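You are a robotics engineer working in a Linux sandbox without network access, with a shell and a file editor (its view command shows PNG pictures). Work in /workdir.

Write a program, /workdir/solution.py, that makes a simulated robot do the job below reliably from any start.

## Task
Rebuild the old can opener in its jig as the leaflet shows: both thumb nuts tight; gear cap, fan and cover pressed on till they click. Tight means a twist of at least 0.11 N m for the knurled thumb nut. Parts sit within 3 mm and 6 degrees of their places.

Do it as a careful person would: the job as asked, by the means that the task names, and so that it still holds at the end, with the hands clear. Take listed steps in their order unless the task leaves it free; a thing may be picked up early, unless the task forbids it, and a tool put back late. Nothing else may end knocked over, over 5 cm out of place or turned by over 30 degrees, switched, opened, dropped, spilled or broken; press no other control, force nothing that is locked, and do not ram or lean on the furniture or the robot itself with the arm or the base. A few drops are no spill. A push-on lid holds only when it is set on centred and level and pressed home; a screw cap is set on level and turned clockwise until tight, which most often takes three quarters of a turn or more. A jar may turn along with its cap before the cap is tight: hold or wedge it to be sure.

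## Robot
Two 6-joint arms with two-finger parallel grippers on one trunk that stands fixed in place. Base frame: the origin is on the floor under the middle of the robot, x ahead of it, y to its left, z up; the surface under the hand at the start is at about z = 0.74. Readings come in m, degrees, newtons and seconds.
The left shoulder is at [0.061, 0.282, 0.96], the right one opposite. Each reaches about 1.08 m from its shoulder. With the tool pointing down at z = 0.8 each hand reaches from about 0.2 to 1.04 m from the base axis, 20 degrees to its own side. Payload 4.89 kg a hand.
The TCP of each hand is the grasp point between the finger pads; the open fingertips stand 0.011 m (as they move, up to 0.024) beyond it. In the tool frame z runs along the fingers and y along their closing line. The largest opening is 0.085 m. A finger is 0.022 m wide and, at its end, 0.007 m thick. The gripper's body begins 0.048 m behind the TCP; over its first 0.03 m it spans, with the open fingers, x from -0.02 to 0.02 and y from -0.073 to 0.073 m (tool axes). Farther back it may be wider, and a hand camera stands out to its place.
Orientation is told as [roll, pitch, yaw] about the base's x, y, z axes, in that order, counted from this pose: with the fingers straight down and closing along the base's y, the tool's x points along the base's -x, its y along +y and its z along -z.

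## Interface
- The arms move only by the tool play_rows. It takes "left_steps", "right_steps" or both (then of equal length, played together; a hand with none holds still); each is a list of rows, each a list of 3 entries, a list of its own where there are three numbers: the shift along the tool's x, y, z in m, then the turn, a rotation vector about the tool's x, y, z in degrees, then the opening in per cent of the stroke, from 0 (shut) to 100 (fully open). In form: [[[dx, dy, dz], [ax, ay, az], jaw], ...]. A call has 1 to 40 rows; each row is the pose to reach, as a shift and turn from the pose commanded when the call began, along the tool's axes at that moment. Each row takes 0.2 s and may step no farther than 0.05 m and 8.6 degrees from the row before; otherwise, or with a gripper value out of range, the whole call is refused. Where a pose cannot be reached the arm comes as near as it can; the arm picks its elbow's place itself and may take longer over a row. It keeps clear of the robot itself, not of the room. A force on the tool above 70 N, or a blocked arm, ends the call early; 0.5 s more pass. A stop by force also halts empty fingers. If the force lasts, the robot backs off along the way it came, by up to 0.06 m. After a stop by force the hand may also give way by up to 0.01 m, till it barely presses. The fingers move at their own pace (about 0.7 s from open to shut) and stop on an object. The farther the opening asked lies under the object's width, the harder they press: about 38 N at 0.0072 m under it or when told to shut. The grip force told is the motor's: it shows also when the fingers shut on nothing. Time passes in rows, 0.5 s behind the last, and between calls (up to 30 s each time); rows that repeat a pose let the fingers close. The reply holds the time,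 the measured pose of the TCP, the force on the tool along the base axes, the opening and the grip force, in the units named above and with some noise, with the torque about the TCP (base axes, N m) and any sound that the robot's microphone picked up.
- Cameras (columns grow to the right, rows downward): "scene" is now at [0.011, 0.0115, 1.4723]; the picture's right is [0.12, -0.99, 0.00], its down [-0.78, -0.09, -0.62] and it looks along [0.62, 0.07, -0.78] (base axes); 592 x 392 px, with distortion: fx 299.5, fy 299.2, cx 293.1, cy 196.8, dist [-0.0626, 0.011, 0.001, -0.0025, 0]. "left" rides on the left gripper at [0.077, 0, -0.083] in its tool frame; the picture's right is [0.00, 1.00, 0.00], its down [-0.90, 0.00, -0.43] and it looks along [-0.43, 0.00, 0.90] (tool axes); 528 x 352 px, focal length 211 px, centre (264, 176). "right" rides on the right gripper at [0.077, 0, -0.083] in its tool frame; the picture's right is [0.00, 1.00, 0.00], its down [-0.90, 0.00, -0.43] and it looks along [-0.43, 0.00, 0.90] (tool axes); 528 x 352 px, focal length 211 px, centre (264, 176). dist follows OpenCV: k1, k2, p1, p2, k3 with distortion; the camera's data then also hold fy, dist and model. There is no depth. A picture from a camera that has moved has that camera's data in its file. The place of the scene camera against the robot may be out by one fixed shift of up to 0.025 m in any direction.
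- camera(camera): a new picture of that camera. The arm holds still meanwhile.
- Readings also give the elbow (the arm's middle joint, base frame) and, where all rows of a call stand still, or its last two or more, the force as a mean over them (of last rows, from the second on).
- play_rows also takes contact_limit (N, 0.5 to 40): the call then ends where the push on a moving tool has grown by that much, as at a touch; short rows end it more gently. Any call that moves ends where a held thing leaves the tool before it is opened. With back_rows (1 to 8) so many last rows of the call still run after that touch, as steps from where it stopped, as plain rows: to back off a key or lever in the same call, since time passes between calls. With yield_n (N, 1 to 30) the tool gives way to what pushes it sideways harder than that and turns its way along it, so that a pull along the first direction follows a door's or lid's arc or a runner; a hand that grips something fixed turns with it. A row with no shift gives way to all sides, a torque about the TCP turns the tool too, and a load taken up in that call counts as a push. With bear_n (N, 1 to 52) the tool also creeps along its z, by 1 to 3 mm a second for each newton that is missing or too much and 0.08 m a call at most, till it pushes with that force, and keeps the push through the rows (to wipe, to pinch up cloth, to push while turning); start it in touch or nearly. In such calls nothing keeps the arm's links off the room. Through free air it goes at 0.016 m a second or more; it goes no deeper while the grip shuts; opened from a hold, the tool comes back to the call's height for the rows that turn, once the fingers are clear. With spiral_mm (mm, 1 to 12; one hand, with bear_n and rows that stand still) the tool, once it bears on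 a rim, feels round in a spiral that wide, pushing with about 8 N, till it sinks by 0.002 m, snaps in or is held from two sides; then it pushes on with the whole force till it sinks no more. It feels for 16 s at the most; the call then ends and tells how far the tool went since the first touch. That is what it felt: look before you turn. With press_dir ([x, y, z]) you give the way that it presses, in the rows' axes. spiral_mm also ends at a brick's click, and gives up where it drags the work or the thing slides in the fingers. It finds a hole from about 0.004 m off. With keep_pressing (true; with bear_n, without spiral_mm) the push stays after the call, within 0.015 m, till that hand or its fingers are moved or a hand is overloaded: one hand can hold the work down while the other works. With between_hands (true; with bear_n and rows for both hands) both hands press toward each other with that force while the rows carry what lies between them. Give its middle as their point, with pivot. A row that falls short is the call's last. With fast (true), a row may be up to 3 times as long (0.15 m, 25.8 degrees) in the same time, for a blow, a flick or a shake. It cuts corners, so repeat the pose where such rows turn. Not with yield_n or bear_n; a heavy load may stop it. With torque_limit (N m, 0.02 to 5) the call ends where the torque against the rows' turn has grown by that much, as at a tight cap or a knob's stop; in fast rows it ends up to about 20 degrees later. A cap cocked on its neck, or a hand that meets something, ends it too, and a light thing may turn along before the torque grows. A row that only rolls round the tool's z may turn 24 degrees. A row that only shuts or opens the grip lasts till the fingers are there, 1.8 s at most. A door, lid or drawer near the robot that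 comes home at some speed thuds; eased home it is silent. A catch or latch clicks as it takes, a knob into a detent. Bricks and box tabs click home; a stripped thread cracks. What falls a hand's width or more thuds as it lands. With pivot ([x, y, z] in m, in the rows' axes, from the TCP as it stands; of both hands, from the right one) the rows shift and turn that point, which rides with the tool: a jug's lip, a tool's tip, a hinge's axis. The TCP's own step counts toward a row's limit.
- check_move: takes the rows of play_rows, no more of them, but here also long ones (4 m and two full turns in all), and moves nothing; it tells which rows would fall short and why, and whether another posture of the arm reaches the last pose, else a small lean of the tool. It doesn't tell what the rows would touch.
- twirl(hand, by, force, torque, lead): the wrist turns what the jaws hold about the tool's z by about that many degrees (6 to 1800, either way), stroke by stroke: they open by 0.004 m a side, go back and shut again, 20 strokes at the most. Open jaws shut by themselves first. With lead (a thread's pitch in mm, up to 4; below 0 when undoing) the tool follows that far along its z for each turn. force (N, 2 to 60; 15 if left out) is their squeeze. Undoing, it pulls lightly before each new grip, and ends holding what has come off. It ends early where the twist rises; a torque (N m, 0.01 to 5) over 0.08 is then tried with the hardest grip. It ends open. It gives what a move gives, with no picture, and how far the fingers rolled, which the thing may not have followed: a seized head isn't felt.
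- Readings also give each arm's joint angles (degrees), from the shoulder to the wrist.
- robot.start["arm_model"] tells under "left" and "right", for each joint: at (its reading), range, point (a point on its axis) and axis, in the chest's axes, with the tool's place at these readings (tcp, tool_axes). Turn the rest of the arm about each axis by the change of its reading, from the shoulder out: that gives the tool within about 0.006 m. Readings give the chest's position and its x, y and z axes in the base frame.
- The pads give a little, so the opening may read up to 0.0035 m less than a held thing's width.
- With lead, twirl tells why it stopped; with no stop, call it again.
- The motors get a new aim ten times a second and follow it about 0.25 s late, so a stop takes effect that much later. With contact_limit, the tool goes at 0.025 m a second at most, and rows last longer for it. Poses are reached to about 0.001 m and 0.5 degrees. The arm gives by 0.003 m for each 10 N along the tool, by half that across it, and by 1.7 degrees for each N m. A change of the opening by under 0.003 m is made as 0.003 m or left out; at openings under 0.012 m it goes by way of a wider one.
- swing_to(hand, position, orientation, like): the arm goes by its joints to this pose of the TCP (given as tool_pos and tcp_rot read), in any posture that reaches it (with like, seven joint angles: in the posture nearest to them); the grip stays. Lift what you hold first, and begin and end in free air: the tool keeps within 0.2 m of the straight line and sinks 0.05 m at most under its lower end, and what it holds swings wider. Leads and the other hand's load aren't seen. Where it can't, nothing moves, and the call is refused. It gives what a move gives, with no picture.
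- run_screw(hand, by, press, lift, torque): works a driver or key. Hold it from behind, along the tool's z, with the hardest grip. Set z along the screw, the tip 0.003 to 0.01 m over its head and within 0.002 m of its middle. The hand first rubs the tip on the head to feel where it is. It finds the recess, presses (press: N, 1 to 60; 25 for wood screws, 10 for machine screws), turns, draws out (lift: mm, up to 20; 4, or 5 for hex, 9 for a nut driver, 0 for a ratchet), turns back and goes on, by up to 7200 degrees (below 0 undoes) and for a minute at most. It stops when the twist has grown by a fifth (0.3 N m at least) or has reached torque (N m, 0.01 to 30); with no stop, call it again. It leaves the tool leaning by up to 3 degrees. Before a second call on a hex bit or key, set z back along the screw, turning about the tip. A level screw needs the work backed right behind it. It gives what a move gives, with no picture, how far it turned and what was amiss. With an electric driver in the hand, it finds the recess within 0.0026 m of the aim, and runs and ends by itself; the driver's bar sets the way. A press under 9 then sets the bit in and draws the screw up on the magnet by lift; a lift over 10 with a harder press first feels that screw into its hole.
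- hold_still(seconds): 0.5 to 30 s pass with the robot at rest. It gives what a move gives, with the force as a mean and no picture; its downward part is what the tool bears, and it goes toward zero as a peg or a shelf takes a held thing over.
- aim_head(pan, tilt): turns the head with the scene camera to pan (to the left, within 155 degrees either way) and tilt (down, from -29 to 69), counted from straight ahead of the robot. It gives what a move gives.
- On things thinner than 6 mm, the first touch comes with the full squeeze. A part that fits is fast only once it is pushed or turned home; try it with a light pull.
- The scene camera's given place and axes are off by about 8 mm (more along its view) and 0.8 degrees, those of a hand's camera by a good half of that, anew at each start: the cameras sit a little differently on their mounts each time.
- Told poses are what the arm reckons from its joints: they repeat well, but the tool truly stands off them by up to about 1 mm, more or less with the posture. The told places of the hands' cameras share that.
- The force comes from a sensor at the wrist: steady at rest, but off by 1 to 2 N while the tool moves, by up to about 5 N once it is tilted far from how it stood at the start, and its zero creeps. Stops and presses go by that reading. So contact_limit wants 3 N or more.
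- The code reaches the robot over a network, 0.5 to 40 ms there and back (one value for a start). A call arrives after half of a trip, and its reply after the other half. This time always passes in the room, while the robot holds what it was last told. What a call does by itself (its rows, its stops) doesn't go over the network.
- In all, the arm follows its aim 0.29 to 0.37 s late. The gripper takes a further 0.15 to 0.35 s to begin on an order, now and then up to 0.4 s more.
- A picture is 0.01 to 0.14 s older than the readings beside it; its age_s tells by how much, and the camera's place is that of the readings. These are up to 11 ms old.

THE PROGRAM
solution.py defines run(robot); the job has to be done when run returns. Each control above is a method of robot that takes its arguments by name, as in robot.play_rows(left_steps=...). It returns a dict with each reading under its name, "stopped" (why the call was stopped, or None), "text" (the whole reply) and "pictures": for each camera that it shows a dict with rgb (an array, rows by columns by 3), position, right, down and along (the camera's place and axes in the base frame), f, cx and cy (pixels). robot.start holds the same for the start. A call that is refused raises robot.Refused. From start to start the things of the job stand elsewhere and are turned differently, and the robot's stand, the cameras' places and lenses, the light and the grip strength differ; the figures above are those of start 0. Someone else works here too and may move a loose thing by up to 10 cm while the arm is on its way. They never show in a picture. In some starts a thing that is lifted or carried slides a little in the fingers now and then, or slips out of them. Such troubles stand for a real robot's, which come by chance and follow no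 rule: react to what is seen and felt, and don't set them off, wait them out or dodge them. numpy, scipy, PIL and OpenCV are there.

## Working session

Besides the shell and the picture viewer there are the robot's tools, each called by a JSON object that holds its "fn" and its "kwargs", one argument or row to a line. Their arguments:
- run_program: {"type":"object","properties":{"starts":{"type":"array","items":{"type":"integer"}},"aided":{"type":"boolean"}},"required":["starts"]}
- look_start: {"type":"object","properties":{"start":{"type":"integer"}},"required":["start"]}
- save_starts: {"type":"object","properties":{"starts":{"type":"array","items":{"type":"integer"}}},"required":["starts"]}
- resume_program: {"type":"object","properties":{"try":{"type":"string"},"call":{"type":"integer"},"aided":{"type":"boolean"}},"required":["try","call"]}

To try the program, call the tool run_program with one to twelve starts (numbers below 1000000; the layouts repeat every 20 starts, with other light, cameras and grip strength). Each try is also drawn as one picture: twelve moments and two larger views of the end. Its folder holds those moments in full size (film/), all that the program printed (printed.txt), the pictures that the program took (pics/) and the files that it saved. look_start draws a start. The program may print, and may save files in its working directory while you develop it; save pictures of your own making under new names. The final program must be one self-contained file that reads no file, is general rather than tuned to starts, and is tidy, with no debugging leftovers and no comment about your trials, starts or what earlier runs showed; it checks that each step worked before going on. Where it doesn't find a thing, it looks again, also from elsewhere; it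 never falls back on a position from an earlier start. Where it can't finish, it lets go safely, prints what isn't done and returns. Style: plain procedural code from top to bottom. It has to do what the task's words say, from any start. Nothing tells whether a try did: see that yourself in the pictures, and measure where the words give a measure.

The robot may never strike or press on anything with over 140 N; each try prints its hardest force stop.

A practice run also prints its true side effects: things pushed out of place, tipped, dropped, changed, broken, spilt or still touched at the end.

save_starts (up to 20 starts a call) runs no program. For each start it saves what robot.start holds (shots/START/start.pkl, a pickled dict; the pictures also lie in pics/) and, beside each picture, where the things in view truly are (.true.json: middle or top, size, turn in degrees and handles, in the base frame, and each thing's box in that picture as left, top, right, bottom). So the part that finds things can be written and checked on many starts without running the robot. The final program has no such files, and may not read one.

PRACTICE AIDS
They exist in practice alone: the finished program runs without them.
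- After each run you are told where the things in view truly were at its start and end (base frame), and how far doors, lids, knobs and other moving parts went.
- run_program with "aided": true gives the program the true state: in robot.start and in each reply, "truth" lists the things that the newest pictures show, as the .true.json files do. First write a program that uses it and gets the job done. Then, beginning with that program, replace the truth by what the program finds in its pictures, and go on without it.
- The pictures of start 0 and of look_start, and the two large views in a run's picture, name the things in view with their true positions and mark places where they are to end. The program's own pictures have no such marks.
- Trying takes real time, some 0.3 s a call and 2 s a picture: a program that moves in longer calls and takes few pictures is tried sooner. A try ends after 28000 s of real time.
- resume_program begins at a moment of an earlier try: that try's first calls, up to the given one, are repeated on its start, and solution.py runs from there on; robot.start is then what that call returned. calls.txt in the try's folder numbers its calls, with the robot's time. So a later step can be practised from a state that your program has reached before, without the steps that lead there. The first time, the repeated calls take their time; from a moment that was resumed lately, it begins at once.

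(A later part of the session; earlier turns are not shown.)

{"fn": "run_program", "kwargs": {
  "starts": [10,11,12,13,14,15,16,17,18,19],
  "aided": true
}}

```text
start 10: the program ran to its end; ended at 59 s after 44 calls; force stops 0; side effects: none; picture: runs/008_start10/film.png
truly, at the start (base frame, m): bronze bush middle [0.517, -0.046, 0.747], turned 25.0 degrees; bronze bush middle [0.78, 0.162, 0.747], turned -100.0 degrees; thick drive shaft middle [0.6, 0.315, 0.766], turned -53.0 degrees; large drive gear middle [0.515, 0.122, 0.749], turned -24.0 degrees; red idler gear middle [0.713, 0.404, 0.753], turned 8.0 degrees; motor rotor middle [0.484, 0.305, 0.782], turned -55.0 degrees; brass spacer middle [0.446, 0.003, 0.75], turned -140.0 degrees; brass spacer middle [0.765, -0.147, 0.75], turned -1.0 degrees; motor stator middle [0.648, -0.263, 0.755], turned -21.0 degrees; bearing bridge middle [0.741, -0.292, 0.744], turned 147.0 degrees; micro switch block middle [0.829, -0.174, 0.751], turned 173.0 degrees; iron foot weight middle [0.799, -0.026, 0.756], turned -179.0 degrees; gear retaining cap middle [0.731, 0.326, 0.745], turned 90.0 degrees; knurled thumb nut middle [0.515, -0.453, 0.745], turned -60.0 degrees; knurled thumb nut middle [0.73, -0.186, 0.745], turned 159.0 degrees; blue cooling fan middle [0.795, 0.096, 0.746], turned 8.0 degrees
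truly, at the end (base frame, m): bronze bush middle [0.517, -0.046, 0.747], turned 25.0 degrees; bronze bush middle [0.78, 0.162, 0.747], turned -100.0 degrees; thick drive shaft middle [0.6, 0.315, 0.766], turned -53.0 degrees; thin idler pin middle [0.629, 0.277, 0.767], turned -53.0 degrees; large drive gear middle [0.515, 0.122, 0.749], turned -24.0 degrees; red idler gear middle [0.713, 0.404, 0.753], turned 8.0 degrees; motor rotor middle [0.484, 0.305, 0.782], turned -55.0 degrees; brass spacer middle [0.446, 0.003, 0.75], turned -140.0 degrees; brass spacer middle [0.765, -0.147, 0.75], turned -1.0 degrees; motor stator middle [0.648, -0.263, 0.755], turned -21.0 degrees; bearing bridge middle [0.741, -0.292, 0.744], turned 147.0 degrees; micro switch block middle [0.829, -0.174, 0.751], turned 173.0 degrees; iron foot weight middle [0.799, -0.026, 0.756], turned -179.0 degrees; gear retaining cap middle [0.731, 0.326, 0.745], turned 90.0 degrees; knurled thumb nut middle [0.515, -0.453, 0.745], turned -60.0 degrees; knurled thumb nut middle [0.73, -0.186, 0.745], turned 159.0 degrees
[638. -28. 740.]
[660.52903908  -3.58960516 740.        ] -0.5133723865835963 0.6317112669916213
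[ 6.64555708e+02 -3.09350533e-01  7.40000000e+02] 0.1148339755947461 0.7047794513932479

start 11: the program ran to its end; ended at 58 s after 44 calls; force stops 0; side effects: none; picture: runs/008_start11/film.png
truly, at the start (base frame, m): bronze bush middle [0.675, 0.261, 0.747], turned -25.0 degrees; bronze bush middle [0.433, 0.088, 0.747], turned -5.0 degrees; thick drive shaft middle [0.592, 0.347, 0.766], turned -103.0 degrees; thin idler pin middle [0.581, 0.301, 0.767], turned -103.0 degrees; large drive gear middle [0.395, 0.233, 0.749], turned 164.0 degrees; red idler gear middle [0.609, 0.469, 0.753], turned -15.0 degrees; motor rotor middle [0.669, 0.314, 0.782], turned 161.0 degrees; brass spacer middle [0.749, -0.021, 0.75], turned 161.0 degrees; brass spacer middle [0.706, -0.082, 0.75], turned -38.0 degrees; motor stator middle [0.427, -0.022, 0.755], turned 67.0 degrees; bearing bridge middle [0.489, -0.369, 0.744], turned -175.0 degrees; micro switch block middle [0.777, -0.134, 0.751], turned 17.0 degrees; iron foot weight middle [0.765, 0.082, 0.756], turned 138.0 degrees; gear retaining cap middle [0.473, 0.132, 0.745], turned 109.0 degrees; knurled thumb nut middle [0.624, -0.236, 0.745], turned -176.0 degrees; knurled thumb nut middle [0.66, -0.278, 0.745], turned -49.0 degrees
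truly, at the end (base frame, m): bronze bush middle [0.675, 0.261, 0.747], turned -25.0 degrees; bronze bush middle [0.433, 0.088, 0.747], turned -5.0 degrees; thick drive shaft middle [0.592, 0.347, 0.766], turned -103.0 degrees; thin idler pin middle [0.581, 0.301, 0.767], turned -103.0 degrees; large drive gear middle [0.395, 0.233, 0.749], turned 164.0 degrees; red idler gear middle [0.609, 0.469, 0.753], turned -15.0 degrees; motor rotor middle [0.669, 0.314, 0.782], turned 161.0 degrees; brass spacer middle [0.706, -0.082, 0.75], turned -38.0 degrees; motor stator middle [0.427, -0.022, 0.755], turned 67.0 degrees; bearing bridge middle [0.489, -0.369, 0.744], turned -175.0 degrees; micro switch block middle [0.777, -0.134, 0.751], turned 17.0 degrees; iron foot weight middle [0.765, 0.082, 0.756], turned 138.0 degrees; gear retaining cap middle [0.473, 0.132, 0.745], turned 109.0 degrees; knurled thumb nut middle [0.624, -0.236, 0.745], turned -176.0 degrees; knurled thumb nut middle [0.66, -0.278, 0.745], turned -49.0 degrees; blue cooling fan middle [0.512, -0.265, 0.746], turned -16.0 degrees
[614.  72. 740.]
[608.9245417   52.03524235 740.        ] -0.5894450928621869 0.6691333150181957
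[603.39282201  48.14989821 740.        ] -0.0448076244813594 0.6762744034216498

start 12: the program ran to its end; ended at 60 s after 44 calls; force stops 0; side effects: none; picture: runs/008_start12/film.png
truly, at the start (base frame, m): bronze bush middle [0.511, 0.148, 0.747], turned -99.0 degrees; bronze bush middle [0.505, 0.359, 0.747], turned 169.0 degrees; thick drive shaft middle [0.645, 0.389, 0.766], turned -117.0 degrees; thin idler pin middle [0.623, 0.346, 0.767], turned -117.0 degrees; large drive gear middle [0.443, 0.115, 0.749], turned -67.0 degrees; red idler gear middle [0.621, 0.545, 0.753], turned 72.0 degrees; motor rotor middle [0.516, 0.494, 0.782], turned -17.0 degrees; brass spacer middle [0.786, -0.281, 0.75], turned 170.0 degrees; brass spacer middle [0.704, -0.149, 0.75], turned -114.0 degrees; motor stator middle [0.461, -0.251, 0.755], turned 19.0 degrees; bearing bridge middle [0.803, 0.014, 0.744], turned 123.0 degrees; micro switch block middle [0.651, -0.254, 0.751], turned -46.0 degrees; iron foot weight middle [0.804, 0.112, 0.756], turned 27.0 degrees; gear retaining cap middle [0.706, 0.379, 0.745], turned -81.0 degrees; knurled thumb nut middle [0.615, -0.088, 0.745], turned -180.0 degrees; knurled thumb nut middle [0.526, -0.162, 0.745], turned 158.0 degrees
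truly, at the end (base frame, m): bronze bush middle [0.511, 0.148, 0.747], turned -99.0 degrees; bronze bush middle [0.505, 0.359, 0.747], turned 169.0 degrees; thick drive shaft middle [0.645, 0.389, 0.766], turned -117.0 degrees; thin idler pin middle [0.623, 0.346, 0.767], turned -117.0 degrees; large drive gear middle [0.443, 0.115, 0.749], turned -67.0 degrees; red idler gear middle [0.621, 0.545, 0.753], turned 72.0 degrees; motor rotor middle [0.516, 0.494, 0.782], turned -17.0 degrees; brass spacer middle [0.786, -0.281, 0.75], turned 170.0 degrees; brass spacer middle [0.704, -0.149, 0.75], turned -114.0 degrees; motor stator middle [0.461, -0.251, 0.755], turned 19.0 degrees; bearing bridge middle [0.803, 0.014, 0.744], turned 123.0 degrees; micro switch block middle [0.651, -0.254, 0.751], turned -46.0 degrees; iron foot weight middle [0.804, 0.112, 0.756], turned 27.0 degrees; gear retaining cap middle [0.706, 0.379, 0.745], turned -81.0 degrees; knurled thumb nut middle [0.615, -0.088, 0.745], turned -180.0 degrees; knurled thumb nut middle [0.526, -0.162, 0.745], turned 158.0 degrees
[626. 104. 740.]
[658.74924546 100.63627156 740.        ] 0.04437385987533466 0.6542163199858081
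[660.42730365 101.30117228 740.        ] 0.2866389634243817 0.7250815695651095

start 13: the program ran to its end; ended at 56 s after 44 calls; force stops 0; side effects: none; picture: runs/008_start13/film.png
truly, at the start (base frame, m): bronze bush middle [0.625, 0.408, 0.747], turned 43.0 degrees; bronze bush middle [0.708, 0.419, 0.747], turned 127.0 degrees; thick drive shaft middle [0.611, 0.345, 0.766], turned -88.0 degrees; thin idler pin middle [0.613, 0.297, 0.767], turned -88.0 degrees; large drive gear middle [0.693, 0.258, 0.749], turned -73.0 degrees; red idler gear middle [0.485, 0.405, 0.753], turned -76.0 degrees; motor rotor middle [0.519, 0.165, 0.782], turned 30.0 degrees; brass spacer middle [0.738, -0.115, 0.75], turned -70.0 degrees; brass spacer middle [0.371, -0.305, 0.75], turned -162.0 degrees; motor stator middle [0.445, 0.027, 0.755], turned -31.0 degrees; bearing bridge middle [0.676, -0.222, 0.744], turned 103.0 degrees; micro switch block middle [0.793, -0.178, 0.751], turned 48.0 degrees; iron foot weight middle [0.73, 0.162, 0.756], turned 175.0 degrees; gear retaining cap middle [0.547, 0.251, 0.745], turned 67.0 degrees; knurled thumb nut middle [0.526, -0.298, 0.745], turned -108.0 degrees; knurled thumb nut middle [0.623, -0.388, 0.745], turned 139.0 degrees
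truly, at the end (base frame, m): bronze bush middle [0.625, 0.408, 0.747], turned 43.0 degrees; bronze bush middle [0.708, 0.419, 0.747], turned 127.0 degrees; thick drive shaft middle [0.611, 0.345, 0.766], turned -88.0 degrees; thin idler pin middle [0.613, 0.297, 0.767], turned -88.0 degrees; large drive gear middle [0.693, 0.258, 0.749], turned -73.0 degrees; red idler gear middle [0.485, 0.405, 0.753], turned -76.0 degrees; motor rotor middle [0.519, 0.165, 0.782], turned 30.0 degrees; brass spacer middle [0.738, -0.115, 0.75], turned -70.0 degrees; brass spacer middle [0.371, -0.305, 0.75], turned -162.0 degrees; motor stator middle [0.445, 0.027, 0.755], turned -31.0 degrees; bearing bridge middle [0.676, -0.222, 0.744], turned 103.0 degrees; micro switch block middle [0.793, -0.178, 0.751], turned 48.0 degrees; iron foot weight middle [0.73, 0.162, 0.756], turned 175.0 degrees; gear retaining cap middle [0.547, 0.251, 0.745], turned 67.0 degrees; knurled thumb nut middle [0.526, -0.298, 0.745], turned -108.0 degrees; knurled thumb nut middle [0.623, -0.388, 0.745], turned 139.0 degrees
[574.  48. 740.]
[612.06290692  46.9000582  740.        ] 0.0011005653938270749 0.6420467780272576
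[610.04417536  49.54971342 740.        ] -0.6190575471229067 0.6921771074536492

start 14: the program ran to its end; ended at 58 s after 44 calls; force stops 0; side effects: none; picture: runs/008_start14/film.png
truly, at the start (base frame, m): bronze bush middle [0.483, 0.238, 0.747], turned 102.0 degrees; bronze bush middle [0.819, 0.037, 0.747], turned -92.0 degrees; thick drive shaft middle [0.632, 0.346, 0.766], turned -76.0 degrees; large drive gear middle [0.507, 0.039, 0.749], turned 89.0 degrees; red idler gear middle [0.499, 0.324, 0.753], turned -97.0 degrees; motor rotor middle [0.518, 0.161, 0.782], turned -107.0 degrees; brass spacer middle [0.688, -0.302, 0.75], turned -21.0 degrees; brass spacer middle [0.485, -0.068, 0.75], turned 145.0 degrees; motor stator middle [0.629, -0.143, 0.755], turned 126.0 degrees; bearing bridge middle [0.497, -0.324, 0.744], turned 62.0 degrees; micro switch block middle [0.772, -0.289, 0.751], turned -143.0 degrees; iron foot weight middle [0.776, -0.136, 0.756], turned 100.0 degrees; gear retaining cap middle [0.455, 0.439, 0.745], turned 60.0 degrees; knurled thumb nut middle [0.817, -0.305, 0.745], turned 87.0 degrees; knurled thumb nut middle [0.845, -0.132, 0.745], turned 47.0 degrees; blue cooling fan middle [0.444, -0.12, 0.746], turned -87.0 degrees
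truly, at the end (base frame, m): bronze bush middle [0.483, 0.238, 0.747], turned 102.0 degrees; bronze bush middle [0.819, 0.037, 0.747], turned -92.0 degrees; thick drive shaft middle [0.632, 0.346, 0.766], turned -76.0 degrees; thin idler pin middle [0.643, 0.299, 0.767], turned -76.0 degrees; large drive gear middle [0.507, 0.039, 0.749], turned 89.0 degrees; red idler gear middle [0.499, 0.324, 0.753], turned -97.0 degrees; motor rotor middle [0.518, 0.161, 0.782], turned -107.0 degrees; brass spacer middle [0.688, -0.302, 0.75], turned -21.0 degrees; brass spacer middle [0.485, -0.068, 0.75], turned 145.0 degrees; motor stator middle [0.629, -0.143, 0.755], turned 126.0 degrees; bearing bridge middle [0.497, -0.324, 0.744], turned 62.0 degrees; micro switch block middle [0.772, -0.289, 0.751], turned -143.0 degrees; iron foot weight middle [0.776, -0.136, 0.756], turned 100.0 degrees; gear retaining cap middle [0.455, 0.439, 0.745], turned 60.0 degrees; knurled thumb nut middle [0.817, -0.305, 0.745], turned 87.0 degrees; knurled thumb nut middle [0.845, -0.132, 0.745], turned 47.0 degrees
[654.  52. 740.]
[664.38608115  45.95171501 740.        ] -0.03128397571066259 0.6042079226582421
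[657.6443074   50.07791984 740.        ] -0.03190737990516157 0.7460638562473294

start 15: the program ran to its end; ended at 60 s after 44 calls; force stops 0; side effects: none; picture: runs/008_start15/film.png
truly, at the start (base frame, m): bronze bush middle [0.468, 0.245, 0.747], turned 148.0 degrees; bronze bush middle [0.469, 0.293, 0.747], turned 10.0 degrees; thick drive shaft middle [0.655, 0.288, 0.766], turned -95.0 degrees; thin idler pin middle [0.651, 0.24, 0.767], turned -95.0 degrees; large drive gear middle [0.828, 0.038, 0.749], turned -86.0 degrees; red idler gear middle [0.751, 0.217, 0.753], turned 160.0 degrees; motor rotor middle [0.484, 0.047, 0.782], turned 56.0 degrees; brass spacer middle [0.766, 0.056, 0.75], turned 142.0 degrees; brass spacer middle [0.561, -0.122, 0.75], turned 176.0 degrees; motor stator middle [0.439, -0.071, 0.755], turned 54.0 degrees; bearing bridge middle [0.703, -0.208, 0.744], turned -16.0 degrees; micro switch block middle [0.601, -0.223, 0.751], turned -175.0 degrees; iron foot weight middle [0.811, -0.06, 0.756], turned -100.0 degrees; gear retaining cap middle [0.796, 0.31, 0.745], turned 92.0 degrees; knurled thumb nut middle [0.793, -0.406, 0.745], turned 79.0 degrees; knurled thumb nut middle [0.82, -0.261, 0.745], turned -70.0 degrees
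truly, at the end (base frame, m): bronze bush middle [0.468, 0.245, 0.747], turned 148.0 degrees; bronze bush middle [0.469, 0.293, 0.747], turned 10.0 degrees; thick drive shaft middle [0.655, 0.288, 0.766], turned -95.0 degrees; thin idler pin middle [0.651, 0.24, 0.767], turned -95.0 degrees; large drive gear middle [0.828, 0.038, 0.749], turned -86.0 degrees; red idler gear middle [0.751, 0.217, 0.753], turned 160.0 degrees; motor rotor middle [0.484, 0.047, 0.782], turned 56.0 degrees; brass spacer middle [0.766, 0.056, 0.75], turned 142.0 degrees; brass spacer middle [0.561, -0.122, 0.75], turned 176.0 degrees; motor stator middle [0.439, -0.071, 0.755], turned 54.0 degrees; bearing bridge middle [0.703, -0.208, 0.744], turned -16.0 degrees; micro switch block middle [0.601, -0.223, 0.751], turned -175.0 degrees; iron foot weight middle [0.811, -0.06, 0.756], turned -100.0 degrees; gear retaining cap middle [0.796, 0.31, 0.745], turned 92.0 degrees; knurled thumb nut middle [0.793, -0.406, 0.745], turned 79.0 degrees; knurled thumb nut middle [0.82, -0.261, 0.745], turned -70.0 degrees
[646.  20. 740.]
[663.62379601  -1.93001745 740.        ] -0.1831969670159956 0.7443310297564338
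[659.5120982   -1.17182822 740.        ] 0.2943199090756607 0.7418785766075134

start 16: the program ran to its end; ended at 60 s after 44 calls; force stops 0; side effects: none; picture: runs/008_start16/film.png
truly, at the start (base frame, m): bronze bush middle [0.533, 0.236, 0.747], turned -68.0 degrees; bronze bush middle [0.47, 0.395, 0.747], turned 168.0 degrees; thick drive shaft middle [0.633, 0.353, 0.766], turned -89.0 degrees; large drive gear middle [0.356, 0.15, 0.749], turned -99.0 degrees; red idler gear middle [0.544, 0.331, 0.753], turned -33.0 degrees; motor rotor middle [0.769, 0.014, 0.782], turned 122.0 degrees; brass spacer middle [0.615, -0.15, 0.75], turned 130.0 degrees; brass spacer middle [0.589, -0.247, 0.75], turned 148.0 degrees; motor stator middle [0.418, -0.173, 0.755], turned -171.0 degrees; bearing bridge middle [0.513, -0.266, 0.744], turned -101.0 degrees; micro switch block middle [0.655, -0.26, 0.751], turned -61.0 degrees; iron foot weight middle [0.543, -0.151, 0.756], turned -174.0 degrees; gear retaining cap middle [0.437, 0.068, 0.745], turned 80.0 degrees; knurled thumb nut middle [0.738, -0.137, 0.745], turned -75.0 degrees; knurled thumb nut middle [0.481, 0.044, 0.745], turned -1.0 degrees; blue cooling fan middle [0.737, -0.25, 0.746], turned -30.0 degrees
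truly, at the end (base frame, m): bronze bush middle [0.533, 0.236, 0.747], turned -68.0 degrees; bronze bush middle [0.47, 0.395, 0.747], turned 168.0 degrees; thick drive shaft middle [0.633, 0.353, 0.766], turned -89.0 degrees; thin idler pin middle [0.634, 0.305, 0.767], turned -89.0 degrees; large drive gear middle [0.356, 0.15, 0.749], turned -99.0 degrees; red idler gear middle [0.544, 0.331, 0.753], turned -33.0 degrees; motor rotor middle [0.769, 0.014, 0.782], turned 122.0 degrees; brass spacer middle [0.615, -0.15, 0.75], turned 130.0 degrees; brass spacer middle [0.589, -0.247, 0.75], turned 148.0 degrees; motor stator middle [0.418, -0.173, 0.755], turned -171.0 degrees; bearing bridge middle [0.513, -0.266, 0.744], turned -101.0 degrees; micro switch block middle [0.655, -0.26, 0.751], turned -61.0 degrees; iron foot weight middle [0.543, -0.151, 0.756], turned -174.0 degrees; gear retaining cap middle [0.437, 0.068, 0.745], turned 80.0 degrees; knurled thumb nut middle [0.738, -0.137, 0.745], turned -75.0 degrees; knurled thumb nut middle [0.481, 0.044, 0.745], turned -1.0 degrees
[590.  80. 740.]
[607.94255298  53.27618211 740.        ] -0.3855626922248054 0.7299071362912346
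[608.02774059  49.19386294 740.        ] -0.39705118439945036 0.6877736015335318

start 17: the program ran to its end; ended at 58 s after 44 calls; force stops 0; side effects: none; picture: runs/008_start17/film.png
truly, at the start (base frame, m): bronze bush middle [0.564, 0.369, 0.747], turned -56.0 degrees; bronze bush middle [0.499, 0.048, 0.747], turned -119.0 degrees; thick drive shaft middle [0.608, 0.299, 0.766], turned -84.0 degrees; thin idler pin middle [0.614, 0.252, 0.767], turned -84.0 degrees; large drive gear middle [0.452, 0.215, 0.749], turned -94.0 degrees; red idler gear middle [0.635, 0.399, 0.753], turned -49.0 degrees; motor rotor middle [0.446, 0.148, 0.782], turned -164.0 degrees; brass spacer middle [0.61, -0.38, 0.75], turned -128.0 degrees; brass spacer middle [0.793, -0.143, 0.75], turned 113.0 degrees; motor stator middle [0.584, -0.264, 0.755], turned 135.0 degrees; bearing bridge middle [0.398, -0.009, 0.744], turned 162.0 degrees; micro switch block middle [0.766, -0.319, 0.751], turned 30.0 degrees; iron foot weight middle [0.78, 0.125, 0.756], turned 52.0 degrees; gear retaining cap middle [0.476, -0.097, 0.745], turned -170.0 degrees; knurled thumb nut middle [0.506, -0.144, 0.745], turned -121.0 degrees; knurled thumb nut middle [0.787, -0.081, 0.745], turned -23.0 degrees
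truly, at the end (base frame, m): bronze bush middle [0.564, 0.369, 0.747], turned -56.0 degrees; bronze bush middle [0.499, 0.048, 0.747], turned -119.0 degrees; thick drive shaft middle [0.608, 0.299, 0.766], turned -84.0 degrees; thin idler pin middle [0.614, 0.252, 0.767], turned -84.0 degrees; large drive gear middle [0.452, 0.215, 0.749], turned -94.0 degrees; red idler gear middle [0.635, 0.399, 0.753], turned -49.0 degrees; motor rotor middle [0.446, 0.148, 0.782], turned -164.0 degrees; brass spacer middle [0.61, -0.38, 0.75], turned -128.0 degrees; brass spacer middle [0.793, -0.143, 0.75], turned 113.0 degrees; motor stator middle [0.584, -0.264, 0.755], turned 135.0 degrees; bearing bridge middle [0.398, -0.009, 0.744], turned 162.0 degrees; micro switch block middle [0.766, -0.319, 0.751], turned 30.0 degrees; iron foot weight middle [0.78, 0.125, 0.756], turned 52.0 degrees; gear retaining cap middle [0.476, -0.097, 0.745], turned -170.0 degrees; knurled thumb nut middle [0.506, -0.144, 0.745], turned -121.0 degrees; blue cooling fan middle [0.461, -0.239, 0.746], turned -14.0 degrees
[602. -12. 740.]
[609.08640821   4.00733064 740.        ] 0.29136458537247356 0.7431061614033788
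[606.09940735   1.8911461  740.        ] 0.13228965787014882 0.7161486001188533

start 18: the program ran to its end; ended at 60 s after 44 calls; force stops 0; side effects: none; picture: runs/008_start18/film.png
truly, at the start (base frame, m): bronze bush middle [0.517, 0.115, 0.747], turned 45.0 degrees; bronze bush middle [0.6, 0.441, 0.747], turned 96.0 degrees; thick drive shaft middle [0.629, 0.38, 0.766], turned -104.0 degrees; large drive gear middle [0.483, 0.302, 0.749], turned -116.0 degrees; red idler gear middle [0.764, 0.432, 0.753], turned -162.0 degrees; motor rotor middle [0.867, 0.154, 0.782], turned 140.0 degrees; brass spacer middle [0.751, -0.116, 0.75], turned 99.0 degrees; brass spacer middle [0.604, -0.276, 0.75], turned 177.0 degrees; motor stator middle [0.469, -0.022, 0.755], turned -74.0 degrees; bearing bridge middle [0.797, -0.009, 0.744], turned -99.0 degrees; micro switch block middle [0.641, -0.37, 0.751], turned 154.0 degrees; iron foot weight middle [0.736, 0.265, 0.756], turned -7.0 degrees; gear retaining cap middle [0.813, 0.317, 0.745], turned 50.0 degrees; knurled thumb nut middle [0.508, -0.137, 0.745], turned -83.0 degrees; knurled thumb nut middle [0.736, -0.343, 0.745], turned -100.0 degrees; blue cooling fan middle [0.829, -0.195, 0.746], turned 177.0 degrees
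truly, at the end (base frame, m): bronze bush middle [0.517, 0.115, 0.747], turned 45.0 degrees; bronze bush middle [0.6, 0.441, 0.747], turned 96.0 degrees; thick drive shaft middle [0.629, 0.38, 0.766], turned -104.0 degrees; thin idler pin middle [0.617, 0.333, 0.767], turned -104.0 degrees; large drive gear middle [0.483, 0.302, 0.749], turned -116.0 degrees; red idler gear middle [0.764, 0.432, 0.753], turned -162.0 degrees; motor rotor middle [0.867, 0.154, 0.782], turned 140.0 degrees; brass spacer middle [0.751, -0.116, 0.75], turned 99.0 degrees; brass spacer middle [0.604, -0.276, 0.75], turned 177.0 degrees; motor stator middle [0.469, -0.022, 0.755], turned -74.0 degrees; bearing bridge middle [0.797, -0.009, 0.744], turned -99.0 degrees; micro switch block middle [0.641, -0.37, 0.751], turned 154.0 degrees; iron foot weight middle [0.736, 0.265, 0.756], turned -7.0 degrees; gear retaining cap middle [0.813, 0.317, 0.745], turned 50.0 degrees; knurled thumb nut middle [0.508, -0.137, 0.745], turned -83.0 degrees; knurled thumb nut middle [0.736, -0.343, 0.745], turned -100.0 degrees
[650.  44. 740.]
[658.08312652  54.37508432 740.        ] -0.20519228349646132 0.610606953276997
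[654.98756582  52.1396403  740.        ] 0.05248749180576602 0.6374810352005719

start 19: the program ran to its end; ended at 56 s after 44 calls; force stops 0; side effects: none; picture: runs/008_start19/film.png
truly, at the start (base frame, m): bronze bush middle [0.808, 0.242, 0.747], turned 113.0 degrees; bronze bush middle [0.539, 0.028, 0.747], turned 102.0 degrees; thick drive shaft middle [0.695, 0.303, 0.766], turned -76.0 degrees; thin idler pin middle [0.707, 0.256, 0.767], turned -76.0 degrees; large drive gear middle [0.718, 0.439, 0.749], turned 170.0 degrees; red idler gear middle [0.521, 0.11, 0.753], turned 46.0 degrees; motor rotor middle [0.747, 0.074, 0.782], turned -55.0 degrees; brass spacer middle [0.755, -0.24, 0.75], turned -70.0 degrees; brass spacer middle [0.854, 0.032, 0.75], turned 110.0 degrees; motor stator middle [0.509, -0.124, 0.755], turned -1.0 degrees; bearing bridge middle [0.738, -0.289, 0.744], turned 63.0 degrees; micro switch block middle [0.696, -0.222, 0.751], turned -173.0 degrees; iron foot weight middle [0.841, -0.14, 0.756], turned -17.0 degrees; gear retaining cap middle [0.478, 0.217, 0.745], turned -179.0 degrees; knurled thumb nut middle [0.614, -0.223, 0.745], turned 68.0 degrees; knurled thumb nut middle [0.542, -0.195, 0.745], turned -56.0 degrees
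truly, at the end (base frame, m): bronze bush middle [0.808, 0.242, 0.747], turned 113.0 degrees; bronze bush middle [0.539, 0.028, 0.747], turned 102.0 degrees; thick drive shaft middle [0.695, 0.303, 0.766], turned -76.0 degrees; thin idler pin middle [0.707, 0.256, 0.767], turned -76.0 degrees; large drive gear middle [0.718, 0.439, 0.749], turned 170.0 degrees; red idler gear middle [0.521, 0.11, 0.753], turned 46.0 degrees; motor rotor middle [0.747, 0.074, 0.782], turned -55.0 degrees; brass spacer middle [0.755, -0.24, 0.75], turned -70.0 degrees; motor stator middle [0.509, -0.124, 0.755], turned -1.0 degrees; bearing bridge middle [0.738, -0.289, 0.744], turned 63.0 degrees; micro switch block middle [0.696, -0.222, 0.751], turned -173.0 degrees; iron foot weight middle [0.841, -0.14, 0.756], turned -17.0 degrees; gear retaining cap middle [0.478, 0.217, 0.745], turned -179.0 degrees; knurled thumb nut middle [0.614, -0.223, 0.745], turned 68.0 degrees; knurled thumb nut middle [0.542, -0.195, 0.745], turned -56.0 degrees; blue cooling fan middle [0.835, 0.103, 0.746], turned -104.0 degrees
[642. -28. 740.]
[659.18868406  -3.69177684 740.        ] -0.417779621516598 0.5862977819722764
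[657.78325719   2.19739947 740.        ] 0.24523588899951898 0.741560904987493
```

```bash
cd /workdir
ls runs | tail -3; df -h /workdir | tail -1; du -sh runs
```

```text
008_start17
008_start18
008_start19
/dev/vda        252G  1.9G   80G   3% /
498M	runs
```

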